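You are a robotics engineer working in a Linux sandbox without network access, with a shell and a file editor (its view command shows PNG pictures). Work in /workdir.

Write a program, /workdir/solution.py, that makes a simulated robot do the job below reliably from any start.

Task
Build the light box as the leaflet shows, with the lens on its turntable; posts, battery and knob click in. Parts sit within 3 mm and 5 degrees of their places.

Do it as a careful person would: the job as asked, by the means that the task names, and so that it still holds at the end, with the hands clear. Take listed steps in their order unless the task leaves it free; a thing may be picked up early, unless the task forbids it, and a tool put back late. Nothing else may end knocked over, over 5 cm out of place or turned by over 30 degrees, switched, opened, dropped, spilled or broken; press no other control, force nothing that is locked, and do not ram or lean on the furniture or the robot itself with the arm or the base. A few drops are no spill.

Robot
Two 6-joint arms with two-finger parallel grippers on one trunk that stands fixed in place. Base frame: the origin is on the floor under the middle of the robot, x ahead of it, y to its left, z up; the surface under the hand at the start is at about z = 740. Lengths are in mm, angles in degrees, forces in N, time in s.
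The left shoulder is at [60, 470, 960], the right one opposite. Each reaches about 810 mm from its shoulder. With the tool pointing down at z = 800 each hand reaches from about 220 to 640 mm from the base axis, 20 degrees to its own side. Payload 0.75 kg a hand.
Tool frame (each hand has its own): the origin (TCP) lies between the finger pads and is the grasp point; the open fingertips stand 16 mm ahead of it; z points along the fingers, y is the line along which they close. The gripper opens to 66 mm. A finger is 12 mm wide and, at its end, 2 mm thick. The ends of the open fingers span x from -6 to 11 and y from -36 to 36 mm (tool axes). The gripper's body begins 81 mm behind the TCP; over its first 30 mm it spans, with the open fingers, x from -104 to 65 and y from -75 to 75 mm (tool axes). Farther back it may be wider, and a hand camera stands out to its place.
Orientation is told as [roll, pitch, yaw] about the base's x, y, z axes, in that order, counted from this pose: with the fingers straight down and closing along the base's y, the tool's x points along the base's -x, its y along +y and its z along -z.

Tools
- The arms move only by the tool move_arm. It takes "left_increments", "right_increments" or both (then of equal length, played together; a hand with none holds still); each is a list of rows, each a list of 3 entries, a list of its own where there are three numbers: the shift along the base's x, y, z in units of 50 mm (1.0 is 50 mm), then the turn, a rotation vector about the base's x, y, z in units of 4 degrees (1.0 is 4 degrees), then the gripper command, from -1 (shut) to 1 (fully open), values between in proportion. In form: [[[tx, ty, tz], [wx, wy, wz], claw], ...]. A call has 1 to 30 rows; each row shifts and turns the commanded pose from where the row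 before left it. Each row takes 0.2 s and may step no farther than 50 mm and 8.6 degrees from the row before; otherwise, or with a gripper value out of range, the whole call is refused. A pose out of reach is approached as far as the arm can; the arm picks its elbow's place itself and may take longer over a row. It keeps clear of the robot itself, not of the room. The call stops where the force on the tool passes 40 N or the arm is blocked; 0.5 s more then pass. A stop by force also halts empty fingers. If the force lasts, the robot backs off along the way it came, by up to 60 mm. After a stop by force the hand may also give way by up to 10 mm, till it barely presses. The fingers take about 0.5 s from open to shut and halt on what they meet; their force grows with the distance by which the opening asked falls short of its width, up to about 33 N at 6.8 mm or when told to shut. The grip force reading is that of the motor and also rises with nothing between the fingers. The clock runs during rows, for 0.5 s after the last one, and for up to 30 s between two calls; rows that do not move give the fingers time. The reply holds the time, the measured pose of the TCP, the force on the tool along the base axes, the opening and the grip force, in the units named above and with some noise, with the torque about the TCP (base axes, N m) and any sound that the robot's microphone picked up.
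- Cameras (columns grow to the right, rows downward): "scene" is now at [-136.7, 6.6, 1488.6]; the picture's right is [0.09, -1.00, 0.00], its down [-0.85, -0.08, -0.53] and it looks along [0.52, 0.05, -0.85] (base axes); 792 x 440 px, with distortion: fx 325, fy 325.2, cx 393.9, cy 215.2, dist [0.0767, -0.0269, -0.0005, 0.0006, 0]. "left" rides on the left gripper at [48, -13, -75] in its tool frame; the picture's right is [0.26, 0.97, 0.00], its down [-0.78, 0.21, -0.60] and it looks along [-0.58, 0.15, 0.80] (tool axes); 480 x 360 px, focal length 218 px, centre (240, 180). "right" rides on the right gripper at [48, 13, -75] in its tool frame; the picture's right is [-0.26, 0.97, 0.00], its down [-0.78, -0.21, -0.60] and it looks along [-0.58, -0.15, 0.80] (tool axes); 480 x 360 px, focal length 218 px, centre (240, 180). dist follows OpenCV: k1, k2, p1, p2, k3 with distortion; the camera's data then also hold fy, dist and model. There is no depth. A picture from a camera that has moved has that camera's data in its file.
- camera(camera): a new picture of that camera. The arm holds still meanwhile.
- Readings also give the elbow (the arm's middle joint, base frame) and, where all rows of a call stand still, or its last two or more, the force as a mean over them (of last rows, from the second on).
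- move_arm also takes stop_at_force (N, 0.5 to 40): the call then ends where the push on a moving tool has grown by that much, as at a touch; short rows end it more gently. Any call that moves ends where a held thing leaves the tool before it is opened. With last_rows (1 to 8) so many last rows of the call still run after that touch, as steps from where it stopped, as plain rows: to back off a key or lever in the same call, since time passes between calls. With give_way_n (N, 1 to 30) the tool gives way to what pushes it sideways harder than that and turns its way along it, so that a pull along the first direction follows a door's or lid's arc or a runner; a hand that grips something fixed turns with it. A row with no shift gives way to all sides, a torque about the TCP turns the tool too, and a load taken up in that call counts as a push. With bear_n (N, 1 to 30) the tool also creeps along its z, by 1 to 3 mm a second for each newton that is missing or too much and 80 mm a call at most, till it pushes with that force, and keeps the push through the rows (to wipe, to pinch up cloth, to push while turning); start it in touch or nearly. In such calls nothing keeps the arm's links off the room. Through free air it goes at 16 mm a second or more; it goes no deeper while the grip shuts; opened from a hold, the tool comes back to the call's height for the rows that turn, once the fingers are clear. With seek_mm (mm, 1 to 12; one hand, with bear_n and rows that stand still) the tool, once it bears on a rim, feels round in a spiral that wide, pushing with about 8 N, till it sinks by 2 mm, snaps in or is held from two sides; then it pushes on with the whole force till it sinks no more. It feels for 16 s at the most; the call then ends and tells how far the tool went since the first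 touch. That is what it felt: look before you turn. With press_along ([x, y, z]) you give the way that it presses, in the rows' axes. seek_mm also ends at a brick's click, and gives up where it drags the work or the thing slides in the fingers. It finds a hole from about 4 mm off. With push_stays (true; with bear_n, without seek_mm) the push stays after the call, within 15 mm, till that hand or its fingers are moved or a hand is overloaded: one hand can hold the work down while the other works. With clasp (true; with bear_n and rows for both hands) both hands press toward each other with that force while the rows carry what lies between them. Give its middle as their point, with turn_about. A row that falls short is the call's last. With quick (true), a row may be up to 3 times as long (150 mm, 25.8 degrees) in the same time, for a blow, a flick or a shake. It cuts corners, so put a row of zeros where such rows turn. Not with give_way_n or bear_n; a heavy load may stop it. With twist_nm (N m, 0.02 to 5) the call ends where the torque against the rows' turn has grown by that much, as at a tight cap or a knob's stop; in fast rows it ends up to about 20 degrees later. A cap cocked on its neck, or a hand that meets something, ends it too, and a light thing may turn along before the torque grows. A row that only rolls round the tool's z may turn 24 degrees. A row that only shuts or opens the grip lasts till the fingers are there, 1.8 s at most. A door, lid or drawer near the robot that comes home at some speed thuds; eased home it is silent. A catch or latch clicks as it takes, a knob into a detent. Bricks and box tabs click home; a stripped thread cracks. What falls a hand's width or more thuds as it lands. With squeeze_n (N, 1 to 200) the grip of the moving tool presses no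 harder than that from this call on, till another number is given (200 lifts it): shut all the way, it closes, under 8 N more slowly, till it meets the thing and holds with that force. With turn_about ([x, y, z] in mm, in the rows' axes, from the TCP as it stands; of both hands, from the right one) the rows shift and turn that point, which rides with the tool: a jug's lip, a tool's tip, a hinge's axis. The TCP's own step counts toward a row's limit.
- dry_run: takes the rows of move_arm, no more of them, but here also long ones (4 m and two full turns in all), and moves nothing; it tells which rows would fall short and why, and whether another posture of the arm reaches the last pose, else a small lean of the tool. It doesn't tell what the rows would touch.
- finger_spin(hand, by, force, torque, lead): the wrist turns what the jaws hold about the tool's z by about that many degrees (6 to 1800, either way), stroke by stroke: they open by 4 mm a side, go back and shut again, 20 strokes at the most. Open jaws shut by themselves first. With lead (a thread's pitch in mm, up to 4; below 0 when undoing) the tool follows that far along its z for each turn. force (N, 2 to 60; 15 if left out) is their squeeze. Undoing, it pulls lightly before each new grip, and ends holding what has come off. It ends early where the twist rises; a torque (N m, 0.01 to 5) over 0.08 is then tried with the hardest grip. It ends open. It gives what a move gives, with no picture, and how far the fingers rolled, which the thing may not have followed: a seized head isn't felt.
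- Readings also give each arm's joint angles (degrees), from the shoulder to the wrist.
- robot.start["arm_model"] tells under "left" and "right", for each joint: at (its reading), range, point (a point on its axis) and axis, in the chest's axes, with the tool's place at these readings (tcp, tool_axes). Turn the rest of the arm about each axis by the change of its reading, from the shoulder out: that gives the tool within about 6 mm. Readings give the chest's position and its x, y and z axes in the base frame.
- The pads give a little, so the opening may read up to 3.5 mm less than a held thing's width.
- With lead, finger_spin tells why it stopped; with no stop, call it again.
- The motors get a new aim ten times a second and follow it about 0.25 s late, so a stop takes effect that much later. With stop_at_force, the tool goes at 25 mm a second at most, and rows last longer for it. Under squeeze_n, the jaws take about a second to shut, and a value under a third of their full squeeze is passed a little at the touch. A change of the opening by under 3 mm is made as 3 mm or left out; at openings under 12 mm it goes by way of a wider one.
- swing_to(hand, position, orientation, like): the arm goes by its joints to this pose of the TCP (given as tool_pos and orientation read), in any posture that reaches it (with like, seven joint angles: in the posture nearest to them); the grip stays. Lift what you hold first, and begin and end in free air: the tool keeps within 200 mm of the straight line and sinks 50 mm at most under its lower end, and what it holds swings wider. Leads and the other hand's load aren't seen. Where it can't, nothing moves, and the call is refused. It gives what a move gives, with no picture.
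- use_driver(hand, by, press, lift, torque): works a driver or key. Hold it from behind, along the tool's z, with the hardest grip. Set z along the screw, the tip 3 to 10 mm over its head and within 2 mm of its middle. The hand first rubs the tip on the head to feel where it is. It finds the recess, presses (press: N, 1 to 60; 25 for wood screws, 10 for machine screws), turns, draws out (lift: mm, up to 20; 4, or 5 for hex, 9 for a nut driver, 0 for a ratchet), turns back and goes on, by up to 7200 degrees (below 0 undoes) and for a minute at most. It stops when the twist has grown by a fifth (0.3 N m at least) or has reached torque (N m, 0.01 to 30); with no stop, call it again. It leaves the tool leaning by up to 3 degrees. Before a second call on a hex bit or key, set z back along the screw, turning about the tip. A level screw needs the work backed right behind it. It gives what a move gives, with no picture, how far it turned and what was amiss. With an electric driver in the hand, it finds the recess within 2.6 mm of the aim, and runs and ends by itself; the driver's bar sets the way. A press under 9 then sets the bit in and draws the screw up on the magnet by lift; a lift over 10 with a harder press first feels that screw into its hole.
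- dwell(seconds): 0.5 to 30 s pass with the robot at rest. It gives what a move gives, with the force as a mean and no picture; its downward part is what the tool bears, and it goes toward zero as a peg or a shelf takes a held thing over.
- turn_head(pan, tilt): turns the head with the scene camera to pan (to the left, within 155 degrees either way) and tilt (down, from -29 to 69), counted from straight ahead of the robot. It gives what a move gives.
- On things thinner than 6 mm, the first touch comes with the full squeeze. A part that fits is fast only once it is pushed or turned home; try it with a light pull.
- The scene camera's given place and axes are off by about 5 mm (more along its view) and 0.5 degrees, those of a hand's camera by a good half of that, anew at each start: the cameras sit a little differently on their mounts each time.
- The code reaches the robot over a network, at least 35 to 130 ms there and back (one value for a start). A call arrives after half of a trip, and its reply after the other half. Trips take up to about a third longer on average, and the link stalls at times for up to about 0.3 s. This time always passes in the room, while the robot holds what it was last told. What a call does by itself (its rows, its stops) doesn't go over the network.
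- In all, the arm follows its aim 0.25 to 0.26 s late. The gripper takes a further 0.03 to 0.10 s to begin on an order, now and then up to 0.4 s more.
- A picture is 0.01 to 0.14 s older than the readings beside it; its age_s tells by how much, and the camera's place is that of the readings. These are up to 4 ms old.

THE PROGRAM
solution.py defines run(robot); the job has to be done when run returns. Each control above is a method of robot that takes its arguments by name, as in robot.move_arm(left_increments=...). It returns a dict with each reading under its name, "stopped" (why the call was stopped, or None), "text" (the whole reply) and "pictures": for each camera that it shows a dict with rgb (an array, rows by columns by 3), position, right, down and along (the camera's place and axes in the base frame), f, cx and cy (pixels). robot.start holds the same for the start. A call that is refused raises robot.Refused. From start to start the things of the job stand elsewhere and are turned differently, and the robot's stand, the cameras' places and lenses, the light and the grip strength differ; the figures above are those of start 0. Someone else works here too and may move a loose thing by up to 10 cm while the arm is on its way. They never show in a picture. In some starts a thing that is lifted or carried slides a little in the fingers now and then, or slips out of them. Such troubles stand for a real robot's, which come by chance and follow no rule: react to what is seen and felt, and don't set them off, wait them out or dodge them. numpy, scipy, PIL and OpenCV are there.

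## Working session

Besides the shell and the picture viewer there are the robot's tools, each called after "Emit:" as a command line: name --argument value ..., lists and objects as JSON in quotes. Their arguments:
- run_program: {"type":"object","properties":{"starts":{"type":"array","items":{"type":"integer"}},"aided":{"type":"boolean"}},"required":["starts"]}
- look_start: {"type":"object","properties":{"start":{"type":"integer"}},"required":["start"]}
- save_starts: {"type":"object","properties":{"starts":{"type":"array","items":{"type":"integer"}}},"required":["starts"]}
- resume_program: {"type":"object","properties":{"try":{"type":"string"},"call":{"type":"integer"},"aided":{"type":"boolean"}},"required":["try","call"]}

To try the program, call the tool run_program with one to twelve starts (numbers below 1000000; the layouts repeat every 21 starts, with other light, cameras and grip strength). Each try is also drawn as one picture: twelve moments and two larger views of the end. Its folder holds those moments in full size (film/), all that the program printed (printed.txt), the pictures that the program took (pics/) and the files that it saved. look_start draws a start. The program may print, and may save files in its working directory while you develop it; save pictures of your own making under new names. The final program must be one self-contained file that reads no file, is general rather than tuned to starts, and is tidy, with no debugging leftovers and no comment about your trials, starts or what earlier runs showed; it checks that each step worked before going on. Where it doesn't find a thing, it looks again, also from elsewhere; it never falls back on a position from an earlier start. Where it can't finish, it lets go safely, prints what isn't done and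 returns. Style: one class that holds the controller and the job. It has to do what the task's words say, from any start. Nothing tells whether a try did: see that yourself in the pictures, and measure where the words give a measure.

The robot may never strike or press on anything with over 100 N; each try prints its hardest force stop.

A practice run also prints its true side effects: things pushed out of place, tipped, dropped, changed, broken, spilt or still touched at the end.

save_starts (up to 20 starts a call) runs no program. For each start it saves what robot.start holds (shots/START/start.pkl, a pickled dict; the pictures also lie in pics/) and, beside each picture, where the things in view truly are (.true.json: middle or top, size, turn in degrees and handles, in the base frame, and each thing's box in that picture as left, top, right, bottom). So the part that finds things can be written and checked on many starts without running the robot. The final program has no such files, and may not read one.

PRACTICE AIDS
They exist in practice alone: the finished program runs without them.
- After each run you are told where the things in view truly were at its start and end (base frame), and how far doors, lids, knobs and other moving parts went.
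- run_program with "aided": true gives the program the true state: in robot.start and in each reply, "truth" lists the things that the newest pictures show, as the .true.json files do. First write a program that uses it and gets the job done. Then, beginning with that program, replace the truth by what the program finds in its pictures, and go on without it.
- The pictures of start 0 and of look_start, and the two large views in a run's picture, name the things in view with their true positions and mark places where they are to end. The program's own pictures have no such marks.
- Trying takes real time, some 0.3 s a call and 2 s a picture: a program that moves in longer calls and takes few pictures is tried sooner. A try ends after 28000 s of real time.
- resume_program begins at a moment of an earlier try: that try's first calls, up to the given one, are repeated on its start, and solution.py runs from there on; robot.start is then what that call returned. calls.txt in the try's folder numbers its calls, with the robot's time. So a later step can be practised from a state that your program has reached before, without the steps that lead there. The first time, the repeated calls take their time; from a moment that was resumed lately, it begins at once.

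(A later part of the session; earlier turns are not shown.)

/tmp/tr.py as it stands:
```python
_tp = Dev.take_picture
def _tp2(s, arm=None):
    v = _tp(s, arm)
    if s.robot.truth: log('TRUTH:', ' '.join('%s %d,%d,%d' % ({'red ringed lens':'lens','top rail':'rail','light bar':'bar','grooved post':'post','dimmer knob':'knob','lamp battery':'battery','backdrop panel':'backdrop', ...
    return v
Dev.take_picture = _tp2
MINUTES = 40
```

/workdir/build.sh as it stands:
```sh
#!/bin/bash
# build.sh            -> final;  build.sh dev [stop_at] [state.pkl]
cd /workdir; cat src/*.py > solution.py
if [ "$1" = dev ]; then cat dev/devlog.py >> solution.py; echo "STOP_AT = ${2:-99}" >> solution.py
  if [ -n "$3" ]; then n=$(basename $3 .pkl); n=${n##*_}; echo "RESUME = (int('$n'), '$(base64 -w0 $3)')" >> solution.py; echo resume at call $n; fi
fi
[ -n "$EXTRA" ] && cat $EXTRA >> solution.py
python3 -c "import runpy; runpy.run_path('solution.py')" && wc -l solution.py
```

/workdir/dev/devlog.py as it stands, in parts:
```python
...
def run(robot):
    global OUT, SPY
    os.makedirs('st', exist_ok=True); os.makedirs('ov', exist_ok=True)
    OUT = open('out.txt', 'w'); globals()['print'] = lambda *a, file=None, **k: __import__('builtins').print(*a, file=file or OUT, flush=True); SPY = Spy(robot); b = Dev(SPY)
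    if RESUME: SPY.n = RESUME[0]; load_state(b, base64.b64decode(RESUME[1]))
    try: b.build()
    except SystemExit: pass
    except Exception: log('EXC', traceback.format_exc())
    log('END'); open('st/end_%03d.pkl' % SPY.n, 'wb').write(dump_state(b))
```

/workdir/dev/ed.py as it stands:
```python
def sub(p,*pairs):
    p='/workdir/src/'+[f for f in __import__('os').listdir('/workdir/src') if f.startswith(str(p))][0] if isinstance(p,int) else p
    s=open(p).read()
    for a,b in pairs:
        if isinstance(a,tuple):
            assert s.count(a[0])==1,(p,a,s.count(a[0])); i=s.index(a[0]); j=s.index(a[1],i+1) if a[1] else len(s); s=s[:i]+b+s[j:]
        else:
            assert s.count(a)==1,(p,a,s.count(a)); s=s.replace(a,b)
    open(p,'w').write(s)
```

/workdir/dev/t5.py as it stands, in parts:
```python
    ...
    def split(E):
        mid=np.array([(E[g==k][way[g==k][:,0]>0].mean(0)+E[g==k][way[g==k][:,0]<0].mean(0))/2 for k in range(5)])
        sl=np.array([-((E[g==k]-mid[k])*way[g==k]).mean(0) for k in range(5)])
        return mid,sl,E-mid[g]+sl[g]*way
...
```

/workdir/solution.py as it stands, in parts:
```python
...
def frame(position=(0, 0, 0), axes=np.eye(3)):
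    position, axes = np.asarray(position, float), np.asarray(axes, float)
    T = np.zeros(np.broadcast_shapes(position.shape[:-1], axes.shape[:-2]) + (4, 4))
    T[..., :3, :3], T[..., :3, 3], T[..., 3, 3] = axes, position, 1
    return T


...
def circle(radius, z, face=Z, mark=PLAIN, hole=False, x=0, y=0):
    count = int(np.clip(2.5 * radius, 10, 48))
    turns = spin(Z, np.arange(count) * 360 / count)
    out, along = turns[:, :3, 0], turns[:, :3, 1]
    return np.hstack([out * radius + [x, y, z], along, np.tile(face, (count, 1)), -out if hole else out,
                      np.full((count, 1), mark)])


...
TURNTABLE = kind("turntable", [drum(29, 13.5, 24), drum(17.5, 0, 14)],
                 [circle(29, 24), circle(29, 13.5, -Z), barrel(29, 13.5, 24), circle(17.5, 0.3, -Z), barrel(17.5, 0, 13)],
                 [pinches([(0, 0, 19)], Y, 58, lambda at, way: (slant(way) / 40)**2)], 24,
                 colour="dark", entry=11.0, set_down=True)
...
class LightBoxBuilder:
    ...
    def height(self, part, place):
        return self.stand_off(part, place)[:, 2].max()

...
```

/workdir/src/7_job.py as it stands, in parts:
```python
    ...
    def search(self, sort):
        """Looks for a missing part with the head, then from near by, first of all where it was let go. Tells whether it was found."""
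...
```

```bash
cd /workdir; sed -i 's/^    global OUT, SPY$/    global OUT, SPY, T0; T0 = time.time()/' dev/devlog.py; grep -n "global OUT" dev/devlog.py; EXTRA=/tmp/tr.py ./build.sh dev 99 runs/027_start163/st/781.pkl
```

```text
148:    global OUT, SPY, T0; T0 = time.time()
resume at call 781
2480 solution.py
```

Emit:
resume_program --try "027_start163" --call 781 --aided true

```text
start 163: the program ran to its end; ended at 1471 s after 46 calls; force stops 0; side effects: none; picture: runs/029_start163/film.png
truly, at the start (base frame, mm): backdrop panel middle [600.0, 185.0, 819.0], turned 0.0 degrees; diffuser panel middle [600.0, 245.0, 819.0], turned 0.0 degrees; diffuser panel middle [600.0, 305.0, 819.0], turned 0.0 degrees; turntable middle [362.0, -71.0, 756.0], turned -167.0 degrees; red ringed lens middle [417.0, -325.0, 771.0], turned 118.0 degrees; top rail middle [600.0, -220.0, 759.0], turned -90.0 degrees; light bar middle [600.0, -325.0, 754.0], turned 0.0 degrees; top rail middle [600.0, -270.0, 759.0], turned -90.0 degrees; light bar middle [642.0, -402.0, 754.0], turned -23.0 degrees; grooved post middle [435.0, 150.0, 833.0], turned -90.0 degrees; grooved post middle [435.0, 210.0, 833.0], turned -90.0 degrees; grooved post middle [435.0, 270.0, 833.0], turned -90.0 degrees; grooved post middle [435.0, 330.0, 833.0], turned -90.0 degrees; lamp battery middle [697.0, -132.0, 761.0], turned 90.0 degrees; dimmer knob middle [687.0, 92.0, 757.0], turned -148.0 degrees; light box deck middle [540.0, -38.0, 764.0], turned -90.0 degrees
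truly, at the end (base frame, mm): backdrop panel middle [595.0, 12.0, 838.0], turned -77.0 degrees; diffuser panel middle [482.0, 82.0, 838.0], turned 13.0 degrees; diffuser panel middle [525.0, -102.0, 838.0], turned -167.0 degrees; turntable middle [503.0, -11.0, 782.0], turned -114.0 degrees; red ringed lens middle [504.0, -9.0, 817.0], turned -169.0 degrees; top rail middle [525.0, -103.0, 922.0], turned -77.0 degrees; light bar middle [552.0, 3.0, 929.0], turned 103.0 degrees; top rail middle [483.0, 83.0, 922.0], turned -77.0 degrees; light bar middle [456.0, -19.0, 929.0], turned 103.0 degrees; grooved post middle [618.0, -81.0, 838.0], turned 13.0 degrees; grooved post middle [389.0, 60.0, 838.0], turned 13.0 degrees; grooved post middle [433.0, -125.0, 838.0], turned -77.0 degrees; grooved post middle [574.0, 104.0, 838.0], turned 12.0 degrees; lamp battery middle [570.0, -131.0, 788.0], turned -77.0 degrees
```

```bash
cd /workdir; cat runs/029_start163/out.txt | grep -v " gap \| way \|TRUTH" | sed -E 's/sd\[[^]]*\]//' | cut -c1-170 | sed -n '/return_deck/,$p'; grep TRUTH runs/029_start163/out.txt | sed -E 's/^ *([0-9]+).*TRUTH:/\1:/' | awk '{n=gsub(/post/,"post"); if(n==4) print}' > /tmp/t.txt
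cat >> /tmp/t.txt <<'E'
before: backdrop 572,-4,838 diffuser 469,80,838 diffuser 488,-108,838 turntable 478,-15,782 lens 479,-14,817 rail 488,-109,922 bar 529,-8,929 rail 469,81,922 bar 430,-17,929 post 583,-99,838 post 374,70,838 post 394,-119,838 post 563,90,838 battery 529,-143,788 knob 480,-149,779
after: backdrop 595,12,838 diffuser 482,82,838 diffuser 525,-102,838 turntable 503,-11,782 lens 504,-9,817 rail 525,-103,922 bar 552,3,929 rail 483,83,922 bar 456,-19,929 post 618,-81,838 post 389,60,838 post 433,-125,838 post 574,104,838 battery 570,-131,788
E
sed -i -E 's/ deck [-0-9,]+//' /tmp/t.txt; python3 dev/chk.py /tmp/t.txt
```

```text
 785  1387  > return_deck
 791  1400   shove [23.9 2.5 0.1] gone [6.3 12.2 -2.8] F [-20 -5 3] deck [-61.4 1.5 -0.0 0.0 -0.0 5.9]
 796  1409   fit right deck n107 met0.96 chi0 [0.3 -0.1 0.3 0.0 -0.0 0.2]  
 802  1419   shove [23.9 2.6 0.1] gone [23.2 1.0 0.4] F [-11 -4 3] deck [-61.2 1.3 -0.0 0.0 -0.0 6.1]
 807  1426   fit right deck n105 met0.88 chi1 [2.3 4.6 0.6 0.0 -0.0 -0.5]  
 810  1430   fit right deck n49 met0.76 chi5 [-0.2 1.1 0.8 0.0 -0.1 0.2]  
 813  1435   shove [23.6 4.1 0.1] gone [24.9 1.7 0.3] F [-14 -7 3] deck [-48.7 3.6 -0.0 0.0 -0.0 10.0]
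 818  1442   fit right deck n100 met0.79 chi1 [-1.1 5.0 0.2 -0.0 0.0 -1.4]  
 820  1448   fit right deck n57 met0.90 chi0 [0.7 -0.2 0.3 0.0 -0.0 -0.1]  
 820  1448  > review
 823  1456   fit right deck n21 met0.82 chi0 [0.3 -0.1 0.1 -0.0 -0.0 -0.1]  
 823  1456   fit right turntable n14 met0.79 chi0 [-0.1 -0.7 0.1 0.0 0.0 -0.0]  err[0.4 -0.7 0.0] t0
 823  1456   fit right lens n77 met0.67 chi0 [-0.2 -0.1 -0.1 -0.0 0.0 0.0]  err[0.3 -1.3 -0.3] t0
 823  1456   fit right rail n65 met0.73 chi0 [-0.5 0.0 -0.4 -0.1 -0.1 -0.0]  err[1.5 -0.3 -6.2] t0
 823  1456   fit right rail n87 met0.76 chi0 [0.0 0.3 -0.2 -0.1 0.0 0.1]  err[0.6 -0.2 -5.7] t0
 823  1456   fit right light bar n75 met0.97 chi1 [0.4 0.2 -0.1 0.6 0.0 -0.1]  err[2.4 -0.8 -1.0] t0
 823  1456   fit right light bar n120 met0.77 chi0 [0.0 0.5 0.2 0.3 -0.1 0.0]  err[1.4 -0.4 -0.4] t0
 825  1461   fit left deck n40 met0.88 chi0 [0.1 0.3 -0.1 0.0 -0.0 -0.0]  
 825  1461   fit left turntable UNSEEN
 825  1461   fit left lens n68 met0.79 chi0 [0.2 0.3 -0.5 0.0 -0.0 -0.0]  err[0.5 -1.0 -0.7] t0
 825  1461   fit left rail n91 met0.83 chi4 [1.0 0.1 0.1 -0.1 -0.0 0.2]  err[1.0 -0.4 -6.1] t0
 825  1461   fit left rail n37 met0.79 chi1 [0.1 0.1 -0.8 0.1 -0.2 0.1]  err[0.5 -0.1 -6.2] t0
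 825  1461   fit left light bar n113 met0.91 chi1 [0.0 -0.0 0.3 -0.2 -0.1 -0.1]  err[2.1 -0.7 -0.8] t0
 825  1461   fit left light bar n90 met0.92 chi1 [-0.1 0.0 -0.0 -0.0 0.0 -0.1]  err[1.2 -0.4 -0.3] t0
The light box is built.
 827  1471  END
783 14 worst 3.0 lens(0.7,0.4) rail(-0.4,-0.1) bar(1.0,1.1) rail(0.8,0.9) bar(1.7,2.5)
785 14 worst 3.0 lens(0.7,0.4) rail(-0.4,-0.1) bar(1.0,1.1) rail(0.8,0.9) bar(1.7,2.5)
788 14 worst 3.0 lens(0.7,0.4) rail(-0.4,-0.1) bar(1.0,1.1) rail(0.8,0.9) bar(1.7,2.5)
796 15 worst 3.0 lens(0.5,0.4) rail(0.4,-0.1) bar(0.8,1.1) rail(1.5,0.8) bar(1.4,2.6)
799 14 worst 3.0 lens(0.4,0.4) rail(0.2,-0.1) bar(0.7,1.1) rail(1.5,0.8) bar(1.3,2.6)
807 15 worst 2.9 lens(0.9,0.5) rail(-0.1,0.3) bar(0.7,1.1) rail(0.8,0.8) bar(2.4,1.6)
810 15 worst 2.9 lens(0.9,0.5) rail(-0.1,0.3) bar(0.7,1.1) rail(0.8,0.8) bar(2.4,1.6)
818 15 worst 3.3 lens(1.1,1.3) rail(-0.2,-0.1) bar(0.5,1.8) rail(1.9,0.6) bar(2.1,2.6)
820 14 worst 3.2 lens(1.0,1.2) rail(-0.4,-0.1) bar(0.4,1.7) rail(1.9,0.5) bar(2.0,2.6)
823 14 worst 3.2 lens(1.0,1.2) rail(-0.4,-0.1) bar(0.4,1.7) rail(1.9,0.5) bar(2.0,2.6)
825 14 worst 3.2 lens(1.0,1.2) rail(-0.4,-0.1) bar(0.4,1.7) rail(1.9,0.5) bar(2.0,2.6)
before 15 worst 3.1 lens(0.9,0.4) rail(-0.1,-0.1) bar(1.2,1.1) rail(0.8,0.9) bar(1.8,2.5)
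after 14 worst 3.2 lens(1.0,1.2) rail(-0.4,-0.1) bar(0.4,1.7) rail(1.9,0.5) bar(2.0,2.6)
```

```bash
cd /workdir; sed -n '/===== 14/,/> review/p' runs/027_start163/out.txt | grep -v " way " | sed -E 's/sd\[[^]]*\]//' | cut -c1-170 | tail -32; cat > /tmp/rel.py <<'E'
import re,glob,numpy as np
rows=[]
for f in sorted(glob.glob('/workdir/runs/02[457]_start*/out.txt')):
    L=open(f).read().split('\n')
    for i,l in enumerate(L):
        m=re.search(r'MEASURED (light bar|rail) \[(\S+)',l)
        if m:
            F=[]
            for k in range(i,i-60,-1):
                if '> insert' in L[k]: break
                g=re.search(r'(steer|bear).*feet\[([^]]*)\]',L[k])
                if g:
                    v=np.array(g[2].split(),float).reshape(2,3); c=v.mean(0); nom=[0,95*np.sign(c[1])] if m[1]=='rail' else [50*np.sign(c[0]),0]
                    F.append((g[1],np.hypot(*(c[:2]-nom)),v[:,2].max()-(140 if m[1]=='rail' else 152)))
            rows.append((m[1],float(m[2]),F[:4][::-1],f.split('/')[-2]))
for k in('rail','light bar'):
    R=[r for r in rows if r[0]==k and len(r[2])>2]; print(k,len(R),'measured',np.percentile([r[1] for r in R],[50,75,90,100]).round(1),*[('step-%d'%j,np.percentile([r[2][-j][1] for r in R],[50,75,90,100]).round(1)) for j in(1,2,3)])
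for r in rows:
    if r[0]!='rail' and r[1]>1.6: print(r[3],r[1],' '.join('%s %.1f h%.1f'%f for f in r[2]))
E
python3 /tmp/rel.py
```

```text
 755  1334   fit right light bar n44 met0.98 chi2 [-1.4 0.4 0.2 -0.1 -0.5 0.8]  err[0.3 -1.3 -1.2] t0
 755  1334  > insert right
 758  1345   fit right deck n13 met0.79 chi0 [-0.3 -0.0 0.0 -0.0 0.0 -0.0]  
 758  1345   fit right light bar n44 met0.93 chi1 [-1.3 -0.1 -0.2 0.1 -0.1 -0.2]  err[0.7 1.6 -1.0] t1
 758  1345   uncertainty 1.71
 760  1352   fit left deck n32 met0.94 chi0 [0.1 0.5 -0.2 0.0 -0.0 0.0]  
 760  1352   fit left rail n62 met0.94 chi2 [-0.5 0.2 -0.6 0.2 0.1 -0.0]  err[-0.1 -0.4 -5.7] t0
 760  1352   fit left rail n73 met0.64 chi0 [-0.2 -0.0 0.1 0.0 0.0 -0.0]  err[0.2 -1.3 -6.1] t0
 760  1352   fit left light bar n99 met0.91 chi2 [1.2 -0.2 0.6 -0.1 -0.1 -0.1]  err[-0.3 -0.1 0.5] t1
 760  1352   uncertainty 0.62
 761  1353   slide right [431.5 -7.8 966.9] short [-1.2 0.5 0.3] F [-7 -8 -3] gap 21.0 feet[-48.7 94.3 175.2 -48.9 -95.7 176.3]
 762  1353   fit left deck n34 met0.97 chi0 [-0.0 0.0 -0.0 0.0 0.0 0.0]  
 762  1353   fit left light bar n95 met0.92 chi2 [0.4 -0.1 -0.0 -0.1 -0.0 0.0]  err[0.2 -0.8 0.2] t1
 763  1354   steer right err [1.1 -0.6 0.2 1.0 -0.6 1.7] F [-6 -6 -2] feet[-48.9 94.4 172.2 -49.0 -95.6 173.7]
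 764  1356   steer right err [0.5 1.0 0.7 -0.3 0.9 2.2] F [4 5 2] feet[-49.4 96.0 162.2 -50.2 -94.0 163.7]
 765  1356   steer right err [0.1 0.4 -1.9 0.1 0.4 0.3] F [5 6 1] feet[-49.8 95.4 155.8 -49.8 -94.6 158.0]
 766  1356   fit left deck n46 met0.76 chi0 [-0.1 -0.0 0.0 -0.0 0.0 0.0]  
 766  1356   fit left light bar n97 met0.92 chi0 [0.5 -0.1 -0.5 0.1 -0.2 0.2]  err[0.0 -1.8 -0.1] t1
 767  1358   steer right err [-0.0 0.7 -0.4 0.2 0.8 1.6] F [6 6 3] feet[-49.9 95.7 151.3 -49.7 -94.3 153.4]
 768  1358   fit left deck n46 met0.89 chi0 [-0.0 -0.0 -0.0 0.0 0.0 0.0]  
 768  1358   fit left light bar n95 met0.93 chi1 [0.5 0.3 -0.1 0.1 -0.0 -0.1]  err[-0.6 -1.5 -0.3] t1
 769  1359   steer right err [0.9 0.4 0.6 0.6 0.4 2.5] F [6 6 8] feet[-49.1 95.4 150.6 -49.3 -94.6 152.5]
 771  1360   fit left deck n46 met0.85 chi0 [-0.0 -0.0 0.0 -0.0 0.0 0.0]  
 771  1360   fit left light bar n95 met0.90 chi0 [-0.3 -0.1 0.3 -0.0 0.3 -0.1]  err[0.1 -1.3 -1.7] t0
 773  1363   gap right 38.0 -> 38.1
 774  1365   slide right [432.7 -17.6 989.1] short [0.7 -0.7 0.3] F [0 1 -4] gap 38.1 
 775  1365  fit left deck n46 met0.85 chi0 [-0.1 -0.0 0.0 -0.0 0.0 -0.0]  
 775  1365  fit left light bar n111 met0.91 chi1 [-0.7 0.9 -0.5 -0.1 -0.3 -0.1]  err[-0.3 -2.1 -1.0] t0
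 776  1365  fit right deck n14 met0.86 chi0 [-0.1 0.0 -0.0 0.0 0.0 0.0]  
 776  1365  fit right light bar n52 met0.92 chi6 [-0.8 0.7 0.8 -0.2 0.2 -0.1]  err[0.0 -1.5 -0.4] t0
 776  1365  MEASURED light bar [1.7 0.1 0.3] sure True clicked False
 776  1365  > review
rail 70 measured [0.7 0.9 1.2 1.7] ('step-1', array([0.9, 1.3, 1.6, 3.5])) ('step-2', array([0.9, 1.3, 1.7, 3.5])) ('step-3', array([0.9, 1.2, 1.5, 3.2]))
light bar 67 measured [0.8 1.2 1.5 3. ] ('step-1', array([0.8, 1.2, 1.6, 2.5])) ('step-2', array([0.8, 1.2, 1.9, 3.6])) ('step-3', array([0.8, 1.1, 1.4, 1.9]))
025_start144 1.8 steer 0.5 h15.3 steer 1.8 h8.7 steer 1.9 h1.2 steer 1.6 h-0.5
027_start149 2.1 steer 0.6 h9.6 steer 1.8 h6.1 steer 2.5 h0.7 steer 2.5 h0.2
027_start156 3.0 steer 1.5 h4.3 steer 1.8 h3.4 bear 0.6 h0.7 steer 2.0 h1.6
027_start163 1.7 steer 1.0 h11.7 steer 0.4 h6.0 steer 0.7 h1.4 steer 0.9 h0.5
027_start165 2.2 steer 0.2 h4.3 steer 0.9 h5.2 bear 0.7 h-0.8 steer 1.7 h1.1
```

```bash
cd /workdir/dev; python3 - <<'E'
from ed import sub
sub(7,("elif not sort.grooved and self.height(part, place) < 4:","elif not sort.grooved and (1.2 if sort.entry else -9) < self.height(part, place) < 4:"),
("[min(1.5 + 0.4 * self.setbacks + sort.entry, 2.9), 2.9, 4]","[min(sort.precision + 0.25 * self.setbacks, 2.9), 2.9, 4]"),
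("ASIDE * way","70 * way"))
sub(2,("ASIDE = 70.0  # how far from the middle of its near side the deck is pushed\n",""),
("play=2.4, convincing=0.66,","play=2.4, precision=1.8, convincing=0.66,"),
("under=TURNTABLE, entry=0.0,","under=TURNTABLE, entry=0.0, precision=1.5,"),
(('    """A sort of part. It fits',"    solids = np.array(solids, float)"),
'''    """A sort of part. It fits in `turns` ways round its z and lies about in one of its `rests`. It goes into its place
    over the last `entry` mm if its `feet` are within `play`, bears a `shove` where it sticks, and is to end within
    `precision`. Unless a `convincing` share of its edges is met it may have been moved, a doubt that lasts for
    `patience` setbacks. Its `sights` are watched from as near as `nearest`, at about a `slope`."""
'''),
(("    defaults = dict(colour","    return Record(name=name, solids"),
'''    defaults = dict(colour=None, tint=traits.get("colour"), clicks=False, grooved=False, under=None, set_down=False,
                    rests=[frame()], rise=25.0, drops=[0], feet=np.zeros((1, 3)), play=2.0, shove=12, precision=2.9,
                    convincing=0, patience=1, sights=circle(solids[0, 3] + 2, 2)[:, :3], nearest=120, slope=45)
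'''))
E
cd ..; ./build.sh; awk '{print length}' solution.py | sort -n | awk '{a[NR]=$1} END{print a[int(NR*.5)],a[int(NR*.9)],a[int(NR*.97)],a[NR]}'; awk 'length>120' solution.py | wc -l;  awk 'length>130' solution.py | wc -l; python3 -m pyflakes solution.py 2>&1 | head; python3 - <<'E'
import ast,re,collections
s=open('/workdir/solution.py').read(); t=ast.parse(s)
words=collections.Counter(re.findall(r'[A-Za-z_]\w*',s))
for n in ast.walk(t):
    if isinstance(n,ast.FunctionDef):
        if words[n.name]<2: print('unused def',n.name)
        src=ast.get_source_segment(s,n); w=collections.Counter(re.findall(r'[A-Za-z_]\w*',src))
        for a in n.args.args+n.args.kwonlyargs:
            if w[a.arg]<2 and a.arg!='self': print('unused arg',n.name,a.arg)
        for m in ast.walk(n):
            if isinstance(m,ast.Name) and isinstance(m.ctx,ast.Store) and w[m.id]<2 and m.id!='_': print('unused local',n.name,m.id)
for n in t.body:
    if isinstance(n,ast.Assign):
        for m in ast.walk(n):
            if isinstance(m,ast.Name) and isinstance(m.ctx,ast.Store) and words[m.id]<2: print('unused const',m.id)
E
grep -n "^ *[0-9]*$" /dev/null; awk 'length>124 {print FILENAME":"FNR": "$0}' src/*.py | sed 's/^src.//; s/_[a-z]*.py//'
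```

```text
2317 solution.py
49 103 118 145
46
8
python3.13: No module named pyflakes
unused local search_edges pixels
unused def __init__
2:95:                 feet=grid([-SPAN, SPAN], [0], [0]), play=2.4, precision=1.8, convincing=0.66, patience=4, nearest=170, slope=30,
3:65:     return np.select([expected == PLAIN, expected == HUED], [size, size * np.clip(2 * hue, -1, 1)], expected * difference.mean(-1))
3:81:     strength = contrast(profile[:, 5:-3, :3] - profile[:, 3:-5, :3], profile[:, 8:, 3] - profile[:, :-8, 3], expected[:, None])
3:143:         return np.clip(3 * chroma @ aim / dot(aim, aim) - 0.6, 0, 1) * np.clip((unit(chroma) @ unit(aim) - 0.85) / 0.1, 0, 1)
4:74:         node = Record(name=name, parent=parent, T=T, at=slice(at, at + 6), arm=None, solids=None, tint=None, fast=False, lean=0)
4:244:             if bold.met > max(match.met + 0.1, 0.85 if body is self.deck else 0.6) and bold.count > max(match.count + 4, 25):
4:259:         """Tells the battery's sides apart by its outline, its ends by the label and the seam, and its faces by the label."""
4:290:         placed += [(base.T, base.solids[1:] * [1, 1, 0, 1, 1, 0, 1] + [0, 0, -8, 0, 0, 12, 0]) for base in (self.deck, self.board)]
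4:341:         """The pose of a fallen post near some spots. Its edges are tried round dark patches, which may be its foot, and round
4:360:                 poses = self.fallen(foot + put(spin(Z, yaw), grid(np.arange(69, 88, 3), np.arange(-8, 9, 2), [0]))[:, :2], yaw)
5:85:         raised = between + 1.3 * scale * (self.random.normal(size=(count, 6)) * [12, 14, 14, 16, 16, 12] + [0, -20, 0, 0, 0, 0])
5:134:         keep = np.argsort(costs + self.random.uniform(0, 1, len(costs)))[:min(3600 // len(sort.turns), np.isfinite(costs).sum())]
5:199:             self.access(arm, sort, T, sort.grips, sort.widths, sort.rise, room, min(self.setbacks / 2, 2)) for arm in self.arms]))
5:267:             costs = self.reach_cost(arm, around, rise) + self.crowding(arm, around, np.full(len(around), 2 * size[1]), rise, room)
5:381:         return None if best is None else Record(arm=arm, q=q[best], cost=cost, along=unit(middle - put(tools[best], [arm.camera.T[:3, 3]])[0]))
7:15:         poses = each(frame(grid(np.arange(320, 660, 6), np.arange(-300, 240, 6), [DECK_HEIGHT])), spin(Z, np.arange(-9, 10, 3)))
7:22:             inside, outside = (sample(brightness, project(view, put(inv(self.world(self.head)) @ poses, border[:, :3] + by * border[:, 9:12])))
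7:63:         spots = spots[sum((norm(spots - place) < 30 for other, place in self.illusions if other is sort), 0 * spots[:, 0]) < 2]
7:77:         self.doubt(part, spread + (len(sort.turns) < 9) * part.lean * LEAN, inv(T) @ frame(put(T, [sort.middle])[0]), anew=True)
7:89:         """Has a free hand look at points from the best place for it, unlike the sides seen so far. Gives the view, if any."""
7:92:             spot = best_of(self.viewpoint(arm, points, unlike=sides, **wishes) for arm in arms or self.arms if arm.load is None)
7:108:         """Looks for a missing part with the head, then from near by, first of all where it was let go. Tells whether it was found."""
7:120:             if view := self.inspect(put(self.board.T, patch), sides=sides if place is places[0] else [], nearest=220 if sort is POST else 170):
7:286:         return min(self.access(arm, sort, T, sort.grips, sort.widths, sort.rise, room, -1)[0].min() for arm in self.arms) < 6
7:335:             jammed = norm((self.footing(part)[0] - start)[:2, 3]) < meant / 3 - 3 and self.way_of_deck(NEAREST_DECK)[0] < -20
7:561:         return np.array([norm(error[:2]), error[2], norm(error[3:5] if len(sort.turns) > 9 else error[3:])]), place @ sort.turns[best]
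7:567:             if not part.sure and (view := self.inspect(self.outline(part), part, sides=sides, nearest=part.kind.nearest, slope=part.kind.slope)):
7:676:             view = self.inspect(put(self.deck.T, grid([-95, 0, 95], [-85, 0, 85], [80, 170])), *lying, sides=sides, nearest=240)
```

```bash
cd /workdir; cat src/3_pictures.py; sed -n '31,$p' src/1_geometry.py
```

```text
# ---------------------------------------------------------------- pictures

HUES = {"orange": (0.72, 0.45), "gold": (0.33, 0.9), "green": (-0.5, 0.3), "red": (0.8, 0.1), "blue": (-0.27, -0.28)}


def project(view, points):
    """Pixels of points in the camera's frame."""
    depth = np.maximum(points[..., 2], 1.0)
    x, y = points[..., 0] / depth, points[..., 1] / depth
    if view.dist is not None:
        k1, k2, p1, p2, k3 = view.dist
        r = np.minimum(x * x + y * y, 2.5)
        gain = 1 + r * (k1 + r * (k2 + r * k3))
        x, y = x * gain + 2 * p1 * x * y + p2 * (r + 2 * x * x), y * gain + p1 * (r + 2 * y * y) + 2 * p2 * x * y
    return np.stack([x, y], -1) * view.focal + view.centre


def sample(image, pixels):
    """The image at pixels of any shape; zero outside it."""
    flat = pixels.reshape(-1, 2).astype(np.float32)
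    padded = np.vstack([flat, np.zeros((-len(flat) % 1024 + 1024, 2), np.float32)]).reshape(-1, 1024, 2)
    values = cv2.remap(image, padded, None, cv2.INTER_LINEAR)
    return values.reshape((-1,) + image.shape[2:])[:len(flat)].reshape(pixels.shape[:-1] + image.shape[2:])


def blank_out(mask, pixels):
    hull = cv2.convexHull(np.clip(pixels, -4000, 4000).round().astype(np.int32))
    cv2.fillConvexPoly(mask, hull, 0)


def borders(pixels, margin):
    """Pixels at a margin round the hull of each set of pixels, with their shares of its length."""
    ways = spin(Z, np.arange(0, 360, 11.25))[:, :2, 0]
    corners = np.take_along_axis(pixels, (pixels @ ways[::2].T).argmax(1)[..., None], 1)
    sides = np.roll(corners, -1, 1) - corners
    points = corners + margin[:, None, None] * ways[1::2] + np.linspace(0.125, 0.875, 4)[:, None, None, None] * sides
    lengths = np.minimum(norm(sides), 8 * margin[:, None]) + 0.3 * margin[:, None]
    return points, lengths / lengths.sum(1, keepdims=True) / 4


def facing(eye, edges):
    """Which edge rows show toward an eye, and which of them are outline."""
    toward = unit(eye - edges[:, :3])
    a, b = dot(toward, edges[:, 6:9]), dot(toward, edges[:, 9:12])
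    outline = (a > 0) != (b > 0)
    return np.where(np.abs(edges[:, 12]) == CURVED, outline, np.maximum(a, b) > 0.05), outline


def marks(view, T, edges, tint):
    """Pixels of edge rows, the direction across them, and the sort of step in colour expected that way."""
    outline = facing(inv(T)[:3, 3], edges)[1]
    signed = np.abs(edges[:, 12]) == 1
    inward = np.where(signed[:, None], -edges[:, 9:12], -edges[:, 6:9] - edges[:, 9:12])
    pixels, ahead, inner = (project(view, put(T, edges[:, :3] + 0.2 * d)) for d in (0, edges[:, 3:6], inward))
    across = unit(ahead - pixels)[:, ::-1] * [-1, 1]
    across *= np.where(dot(across, inner - pixels) < 0, -1, 1)[:, None]
    by_mark = signed | (edges[:, 12] == SHADED)
    by_tint = HUED if tint in HUES else DARKER if tint else PLAIN
    return pixels, across, np.where(by_mark, np.sign(edges[:, 12]), outline * by_tint)


def contrast(difference, hue, expected):
    """The size of steps in colour and in a body's hue; below zero where they go against what is expected."""
    size = norm(difference) / np.sqrt(3)
    return np.select([expected == PLAIN, expected == HUED], [size, size * np.clip(2 * hue, -1, 1)], expected * difference.mean(-1))


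def pixel_steps(view, T, points, across):
    """How far each pixel goes across its edge for a step of the body."""
    pixels = project(view, put(T, points))
    slope = np.stack([dot(project(view, put(T, points + 0.1 * d)) - pixels, across) / 0.1 for d in (X, Y, Z)], 1)
    return np.hstack([slope, np.cross(points, slope) * RAD])


def nearest_steps(view, pixels, across, expected, reach):
    """Offset and strength of the likeliest step in colour within reach of each pixel."""
    offsets = np.arange(-reach - 2.5, reach + 2.51, 0.5)
    along = across[:, ::-1] * [1, -1]
    where = pixels[:, None] + offsets[:, None] * across[:, None]
    profile = sum(sample(view.layers, where + k * along[:, None]) for k in (-1, 0, 1)) / 3
    strength = contrast(profile[:, 5:-3, :3] - profile[:, 3:-5, :3], profile[:, 8:, 3] - profile[:, :-8, 3], expected[:, None])
    before, here, after = strength[:, :-2], strength[:, 1:-1], strength[:, 2:]
    peaks = (here >= before) & (here > after) & (here > 2)
    merit = np.where(peaks, np.sqrt(np.abs(here)) * np.exp(-0.5 * (offsets[5:-5] / (0.8 * reach))**2), 0)
    best = np.arange(len(pixels)), merit.argmax(1)
    a, b, c = before[best], here[best], after[best]
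    found = merit[best] > 0
    return np.where(found, offsets[best[1] + 5] + 0.25 * (a - c) / np.minimum(a - 2 * b + c, -1e-6), 0), b * found


def agreement(view, poses, edges, across, expected, blur):
    """How well the edge rows of a body at each of some like poses lie on steps in the picture."""
    image, pixels = cv2.GaussianBlur(view.layers, (0, 0), blur), project(view, put(poses, edges[:, :3]))
    step = sample(image, pixels + blur * across) - sample(image, pixels - blur * across)
    step = contrast(step[..., :3], step[..., 3], expected)
    return (step / (np.abs(step) + 15) * sample(view.free, pixels)).mean(1)


def search_edges(view, T, edges, tint, cov, random):
    """The step of the body, among those that cov allows, that lays its edges best on the picture."""
    edges = edges[::1 + len(edges) // 90]
    pixels, across, expected = marks(view, T, edges, tint)
    root = np.linalg.cholesky(cov)
    spread = np.sqrt(np.mean(norm(pixel_steps(view, T, edges[:, :3], across) @ root)**2))
    best, scale, axes = np.zeros((1, 6)), 1.3, unit(np.linalg.inv(root).T)
    while spread * scale > 1.2:
        blur = np.clip(spread * scale / 5, 1, 4)
        count = 2500 if spread * scale > 4 else 900
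        moves = scale * random.normal(size=(count, 6))
        moves[:300] = axes[np.arange(300) % 6] * 1.5 * random.normal(size=(300, 1))
        tries = np.vstack([best, best[random.integers(len(best), size=count)] + moves])
        merit = agreement(view, T @ twist(tries @ root.T), edges, across, expected, blur) - 0.003 * dot(tries, tries)
        best, scale = tries[np.argsort(-merit)[:12]], scale / 2.5
    return best[0] @ root.T


def fit_edges(view, T, edges, tint, cov, step):
    """Refines a step of the body. Gives it with its covariance and the share of edge rows that were met."""
    prior = np.linalg.inv(cov)
    for reach in (4, 3, 2, 2):
        now = T @ twist(step)
        pixels, across, expected = marks(view, now, edges, tint)
        offset, strength = nearest_steps(view, pixels, across, expected, reach)
        strength *= sample(view.free, pixels) > 0.99
        J, change = pixel_steps(view, now, edges[:, :3], across), np.zeros(6)
        for width in np.array([0.6, 0.4, 0.25, 0.25]) * reach:
            weight = np.minimum(strength / 10, 1) / (1 + ((offset - J @ change) / width)**2)**2 / 0.7**2
            information = prior + J.T @ (J * weight[:, None])
            change = np.linalg.solve(information, J.T @ (weight * offset) - prior @ step)
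        step = untwist(twist(step) @ twist(change))
    return step, np.linalg.inv(information), np.mean((strength > 3) & (np.abs(offset - J @ change) < 0.8))


def likeness(view, colour):
    """From 0 to 1, how much each pixel has the colour of a part."""
    brightness = view.image.mean(2)
    bright = view.image[(brightness > np.median(brightness)) & (view.image.max(2) < 250)]
    logs = np.log((view.image + 12) / (np.median(bright, 0) + 12))
    chroma = logs[..., :2] - logs[..., 1:]

    def hue(name):
        aim = np.array(HUES[name])
        return np.clip(3 * chroma @ aim / dot(aim, aim) - 0.6, 0, 1) * np.clip((unit(chroma) @ unit(aim) - 0.85) / 0.1, 0, 1)

    dark = np.clip(-logs.max(2) / 0.7, 0, 1)
    if colour == "red ring":
        red = hue("red")
        filled = cv2.morphologyEx(np.maximum(dark, red), cv2.MORPH_CLOSE, np.ones((view.span // 10 * 2 + 1,) * 2))
        return (filled * np.minimum(2 * cv2.dilate(red, np.ones((view.span | 1,) * 2)), 1)).astype(np.float32)
    return (dark if colour == "dark" else hue(colour)).astype(np.float32)


    return frame(np.stack(np.broadcast_arrays(x, y, z), -1))


def spin(axis, angle):
    K = np.cross(np.eye(3), axis)
    angle = np.asarray(angle, float)[..., None, None] * RAD
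    return frame(axes=np.eye(3) + np.sin(angle) * K + (1 - np.cos(angle)) * (K @ K))


def twist(step):
    """The frame that a shift and a rotation vector (six numbers) lead to."""
    step = np.asarray(step, float)
    return frame(step[..., :3], Rotation.from_rotvec(step[..., 3:] * RAD).as_matrix())


def untwist(T):
    return np.concatenate([T[..., :3, 3], Rotation.from_matrix(T[..., :3, :3]).as_rotvec() / RAD], -1)


def inv(T):
    back = np.swapaxes(T[..., :3, :3], -1, -2)
    return frame(-(back @ T[..., :3, 3:])[..., 0], back)


def put(T, points):
    return np.asarray(points, float) @ np.swapaxes(T[..., :3, :3], -1, -2) + T[..., None, :3, 3]


def adjoint(T):
    """Carries a small step of the frame T into the frame in which T is given."""
    R = T[:3, :3]
    return np.block([[R, np.cross(np.eye(3), T[:3, 3]) @ R * RAD], [np.zeros((3, 3)), R]])


def norm(v):
    return np.linalg.norm(v, axis=-1)


def unit(v):
    v = np.asarray(v, float)
    return v / np.maximum(norm(v), 1e-9)[..., None]


def dot(a, b):
    return np.sum(a * b, -1)


def grid(*ranges):
    return np.stack(np.meshgrid(*ranges, indexing="ij"), -1).reshape(-1, len(ranges)).astype(float)


def each(A, B):
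    """All products of a frame of A and a frame of B."""
    return (A.reshape(-1, 1, 4, 4) @ B.reshape(1, -1, 4, 4)).reshape(-1, 4, 4)


def pointing(azimuth, tilt, roll=0):
    """Tool axes with the fingers tilted from straight down toward an azimuth."""
    return spin(Z, azimuth) @ spin(Y, 180 - np.asarray(tilt, float)) @ spin(Z, roll)


# ---------------------------------------------------------------- the robot

UPPER_ARM, FOREARM, HAND = np.hypot(60, 300), 300.0, 200.0
LONGEST_REACH = 603.0  # from the shoulder to the wrist, with the elbow still a little bent
ELBOW_KINK = np.arctan2(60, 300) / RAD
LOWEST_JOINTS = np.array([-60, -90, 24, -168, 11, -168])
HIGHEST_JOINTS = np.array([150, 68.6, 160, 168, 116, 168])
SPARE = np.array([1, 0.3, 1, 1, 1, 1])  # share of a leeway by which each joint may pass these limits
JOINT_AXES = (Z, Y, Y, Z, Y, Z)
LEVERS = np.array([9, 9, 7, 3.5, 4, 2.5])  # mm that a degree of each joint moves the hand
STIFFNESS = np.array([1.35, 4.5, 6.5, 2, 2.2, 1])  # N m per degree
WIDEST = 66.0
PAD = np.array([3.5, 0, 9])  # middle between the pads, in the tool frame
TIP = np.array([4, 0, 16.5])
STAND_OFF = 45.0
HOVER = 17.0
PARKED = np.array([12.0, -21, 113, 0, 88, 12])


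def links(side, q):
    """The frames of the six joints; the last one is the tool's."""
    waist = shift(60, -470 * side, 960) @ spin(Z, side * q[..., 0])
    shoulder = waist @ spin(Y, q[..., 1])
    elbow = shoulder @ shift(60, 0, 300) @ spin(Y, q[..., 2])
    roll = elbow @ shift(z=FOREARM) @ spin(Z, side * q[..., 3])
    wrist = roll @ spin(Y, q[..., 4])
    return waist, shoulder, elbow, roll, wrist, wrist @ spin(Z, side * q[..., 5]) @ shift(z=HAND)


def joints_for(side, T, longest=UPPER_ARM + FOREARM - 1e-3):
    """Joint angles for tool frames; out of reach they are those of the arm stretched to its longest."""
    wrist = T[..., :3, 3] - HAND * T[..., :3, 2] - [60, -470 * side, 960]
    reach = np.clip(norm(wrist), 20, longest)
    azimuth = np.arctan2(wrist[..., 1], wrist[..., 0]) / RAD
    pitch = np.arctan2(norm(wrist[..., :2]), wrist[..., 2]) / RAD
    lift = np.arccos((UPPER_ARM**2 + reach**2 - FOREARM**2) / (2 * UPPER_ARM * reach)) / RAD
    bend = np.arccos((reach**2 - UPPER_ARM**2 - FOREARM**2) / (2 * UPPER_ARM * FOREARM)) / RAD
    M = spin(Y, lift - pitch - bend) @ spin(Z, -azimuth) @ T
    return np.stack([side * azimuth, pitch - lift - ELBOW_KINK, bend + ELBOW_KINK,
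                     side * np.arctan2(M[..., 1, 2], M[..., 0, 2]) / RAD,
                     np.arccos(np.clip(M[..., 2, 2], -1, 1)) / RAD,
                     side * np.arctan2(M[..., 2, 1], -M[..., 2, 0]) / RAD], -1)


def joint_steps(side, q, into):
    """The step of the frame `into` that a degree of each joint makes, as columns."""
    back = inv(into)
    return np.stack([adjoint(back @ link)[:, 3:] @ axis * (side if axis is Z else 1)
                     for link, axis in zip(links(side, q), JOINT_AXES)], 1)


def outreach(q):
    """How far the wrist stands out from the shoulder, which has to bear it."""
    return (UPPER_ARM * np.sin((q[..., 1] + ELBOW_KINK) * RAD) + FOREARM * np.sin((q[..., 1] + q[..., 2]) * RAD))[..., None]


def slack(q):
    """Half the band in which friction holds each joint."""
    return [0.14, 0, 0.47, 0.2, 0.26, 0.1] + outreach(q) * [0, 0.00195, 0, 0, 0, 0]


def sag(q):
    """How far the middle of that band lies from the joint's order."""
    return outreach(q) * [0, 0.0022, 0.0014, 0, 0, 0]


def order_for(side, T):
    """The middles of the joints' bands when the tool is told to be at T."""
    q = joints_for(side, T)
    return q + sag(q + sag(q + sag(q)))


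def strides(side, q):
    """The steps between postures, as shares of the most that one row may take."""
    tools = links(side, q)[-1]
    steps = untwist(inv(tools[:-1]) @ tools[1:])
    return np.maximum(norm(steps[:, :3]) / 50, norm(steps[:, 3:]) / 8.6)


def paced(side, path):
    """One posture for each row along a path of postures, slow near its corners."""
    rows = []
    for a, b in zip(path, path[1:]):
        q = np.linspace(a, b, 41)
        steps = strides(side, q)
        gone = np.cumsum(steps)
        speed = np.minimum(0.2 + 0.8 * np.minimum(gone, gone[-1] - gone), 0.72)
        times = np.maximum(steps / speed, np.abs(b - a).max() / 360)
        times = np.r_[0, np.cumsum(times + 1e-6)]
        shares = np.interp(np.linspace(0, times[-1], 1 + int(np.ceil(times[-1])))[1:], times, np.linspace(0, 1, 41))
        rows.append(a + shares[:, None] * (b - a))
    return np.vstack(rows)


def camera_mount(side):
    axes = [[-0.2561 * side, -0.7759, -0.5767], [0.9666, -0.2055 * side, -0.1528 * side], [0, -0.5965, 0.8026]]
    return frame([48.3, 12.8 * side, -74.5], Rotation.from_matrix(axes).as_matrix())


def hand_balls(side):
    """Balls that fill the shut hand: x, y, z, radius, and the way that each goes as it opens."""
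    balls = []
    for z in (15, 10.5, 4, -4, -14, -27, -43, -60):
        back = (16.5 - z) / 66
        radius = 1 + 12 * back
        balls += [(x, way * (6 * back + radius), z, radius, way)
                  for x in (-1 - 24 * back + radius, 9 + 13 * back - radius) for way in (-1, 1)]
    balls += [(x, way * (3 + 5 * back), 16.5 - 66 * back, 3, way) for way in (-1, 1)
              for back in (0.45, 0.6, 0.75, 0.9, 1.05) for x in (2 - 24 * back, 6 + 13 * back)]
    balls += [(17, 20 * way, -66, 17, way) for way in (-1, 1)]
    balls += [(x, y, -94, 16, 0) for x in (-20, 7) for y in range(-63, 64, 21)]
    balls += [(52, 13 * side, -84, 14, 0), (32, 6 * side, -95, 11, 0), (-55, 0, -115, 25, 0), (-85, 0, -108, 27, 0),
              (-98, 0, -126, 28, 0), (0, 0, -128, 27, 0), (0, 0, -165, 36, 0), (0, 0, -200, 40, 0)]
    return np.array(balls, float)


# Corners of a finger, y counted outward from its pad: the tip, the two long edges, the root.
FINGER = np.array([(8.7, 0.36, 17.1), (-1, 0, 15.9), (-25.9, 6.8, -52.1), (20, 28.4, -42.7)])
FINGER_ROOT = np.array([(33, 8, -54), (33, 40, -54), (-35, 9, -78), (-20, 50, -78), (20, 5, -66)])


def finger_edges(gap):
    rows = []
    for way in (-1, 1):
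        corners = (FINGER + [0, gap / 2, 0]) * [1, way, 1]
        inside = corners.mean(0) + [0, 10 * way, -10]
        for a, b, count, first, last in ((0, 1, 4, 0.2, 0.8), (1, 2, 14, 0.05, 0.9), (0, 3, 10, 0.04, 0.6)):
            along = unit(corners[b] - corners[a])
            for point in np.linspace(corners[a], corners[b], 101)[np.linspace(100 * first, 100 * last, count, dtype=int)]:
                rows.append(np.r_[point, along, along, unit(point - inside), DARKER])
    return np.array(rows)


# ---------------------------------------------------------------- shapes
# An edge row is a point, its tangent, the normals of the two faces that meet there, and a mark:
# the first face is brighter or darker than what lies beyond, either may be, or the edge shows only in outline,
# as on a curved surface, or only as a dark outline. A solid is a middle, half sizes, and whether it is round.

BRIGHTER, DARKER, PLAIN, CURVED, SHADED, HUED = 1, -1, 0, 2, -2, 3


def line(a, b, face, beyond, mark=PLAIN, step=5.0):
    a, b = np.array(a, float), np.array(b, float)
    count = max(3, round(norm(b - a) / step))
    points = a + (b - a) * (np.arange(count)[:, None] + 1) / (count + 1)
    return np.hstack([points, np.tile(np.r_[unit(b - a), face, beyond, mark], (count, 1))])


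def rim(x0, x1, y0, y1, z, face=Z, mark=PLAIN, hole=False, step=5.0):
    corners = [(x0, y0, z), (x1, y0, z), (x1, y1, z), (x0, y1, z), (x0, y0, z)]
    return np.vstack([line(a, b, face, -out if hole else out, mark, step)
                      for a, b, out in zip(corners, corners[1:], (-Y, X, Y, -X))])


def box_edges(x, y, z0, z1, step=5.0, long_step=5.0):
    """The edges of a block; those along x have a step of their own."""
    edges = [line((a * x, b * y, z0), (a * x, b * y, z1), a * X, b * Y, step=step) for a in (-1, 1) for b in (-1, 1)]
    for z, face in ((z1, Z), (z0, -Z)):
        edges += [line((-x, b * y, z), (x, b * y, z), face, b * Y, step=long_step) for b in (-1, 1)]
        edges += [line((a * x, -y, z), (a * x, y, z), face, a * X, step=step) for a in (-1, 1)]
    return np.vstack(edges)


def circle(radius, z, face=Z, mark=PLAIN, hole=False, x=0, y=0):
    count = int(np.clip(2.5 * radius, 10, 48))
    turns = spin(Z, np.arange(count) * 360 / count)
    out, along = turns[:, :3, 0], turns[:, :3, 1]
    return np.hstack([out * radius + [x, y, z], along, np.tile(face, (count, 1)), -out if hole else out,
                      np.full((count, 1), mark)])


def barrel(radius, z0, z1, x=0, y=0):
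    rows = []
    for turn in spin(Z, np.arange(0, 360, 15)):
        out, along = turn[:3, 0], turn[:3, 1] * np.tan(7.5 * RAD)
        foot = out * radius + [x, y, 0]
        rows.append(line(foot + z0 * Z, foot + z1 * Z, unit(out + along), unit(out - along), CURVED, 3))
    return np.vstack(rows)


def moved(T, edges):
    turned = [edges[:, k:k + 3] @ T[:3, :3].T for k in (3, 6, 9)]
    return np.hstack([put(T, edges[:, :3])] + turned + [edges[:, 12:]])


def block(x0, x1, y0, y1, z0, z1):
    return (x0 + x1) / 2, (y0 + y1) / 2, (z0 + z1) / 2, (x1 - x0) / 2, (y1 - y0) / 2, (z1 - z0) / 2, 0


def drum(radius, z0, z1, x=0, y=0):
    return x, y, (z0 + z1) / 2, radius, radius, (z1 - z0) / 2, 1


def filling(solids):
    """Balls (x, y, z, radius) that roughly fill solids."""
    balls = []
    for solid in solids:
        half, least = solid[3:6], solid[3:6].min()
        ranges = [np.linspace(least - h, h - least, 1 + int(np.ceil((h - least) / 10))) for h in half]
        centres = grid(*ranges)
        if solid[6]:
            centres[:, :2] *= np.minimum(1, (half[0] - least) / np.maximum(norm(centres[:, :2]), 1e-6))[:, None]
        balls.append(np.c_[centres + solid[:3], np.full(len(centres), 1.15 * least)])
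    return np.vstack(balls)


def arrange(placed):
    """Packs (frame, solids) pairs for the distance and ray tests."""
    back = inv(np.concatenate([T @ frame(solids[:, :3]) for T, solids in placed])).astype(np.float32)
    sizes = np.vstack([solids for _, solids in placed]).astype(np.float32)
    return Record(axes=back[:, :3, :3].transpose(1, 2, 0), origin=back[:, :3, 3].T, half=sizes[:, 3:6].T,
                  round=sizes[:, 6] > 0)


def distance(points, room):
    """From each point to the nearest solid; negative inside."""
    flat = points.reshape(-1, 3).astype(np.float32)
    nearest = np.empty(len(flat))
    for at in range(0, len(flat), 2000):
        x, y, z = (np.abs(flat[at:at + 2000] @ axes + origin) for axes, origin in zip(room.axes, room.origin))
        x[:, room.round] = np.hypot(x[:, room.round], y[:, room.round])
        y[:, room.round] = 0
        x, y, z = x - room.half[0], y - room.half[1], z - room.half[2]
        inside = np.minimum(np.maximum(np.maximum(x, y), z).min(1), 0)
        outside = np.maximum(x, 0)**2 + np.maximum(y, 0)**2 + np.maximum(z, 0)**2
        nearest[at:at + 2000] = np.sqrt(outside.min(1)) + inside
    return nearest.reshape(points.shape[:-1])


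def hidden(eyes, points, room, balls):
    """Whether solids or balls stand between eyes and points."""
    eyes, points = np.broadcast_arrays(eyes, points)
    shape = points.shape[:-1]
    start, ray = points.reshape(-1, 3), (eyes - points).reshape(-1, 3)
    length, ray = norm(ray)[:, None], unit(ray)
    o = [start @ axes + origin for axes, origin in zip(room.axes, room.origin)]
    d = [ray @ axes + 1e-9 for axes in room.axes]
    half = room.half - 0.4
    enter = [(-np.sign(d[k]) * half[k] - o[k]) / d[k] for k in range(3)]
    leave = [(np.sign(d[k]) * half[k] - o[k]) / d[k] for k in range(3)]
    a, b = d[0]**2 + d[1]**2, o[0] * d[0] + o[1] * d[1]
    chord = np.sqrt(np.maximum(b * b - a * (o[0]**2 + o[1]**2 - half[0]**2), 0))
    first = np.maximum(np.where(room.round, (-b - chord) / a, np.maximum(enter[0], enter[1])), enter[2])
    last = np.minimum(np.where(room.round, (-b + chord) / a, np.minimum(leave[0], leave[1])), leave[2])
    behind = ((first < last) & (first > 0) & (first < length)).any(1)
    along = ray @ balls[:, :3].T - dot(ray, start)[:, None]
    apart = dot(balls[:, :3], balls[:, :3]) - 2 * start @ balls[:, :3].T + dot(start, start)[:, None] - along**2
    behind |= ((along > 0) & (along < length) & (apart < balls[:, 3]**2)).any(1)
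    return behind.reshape(shape)
```

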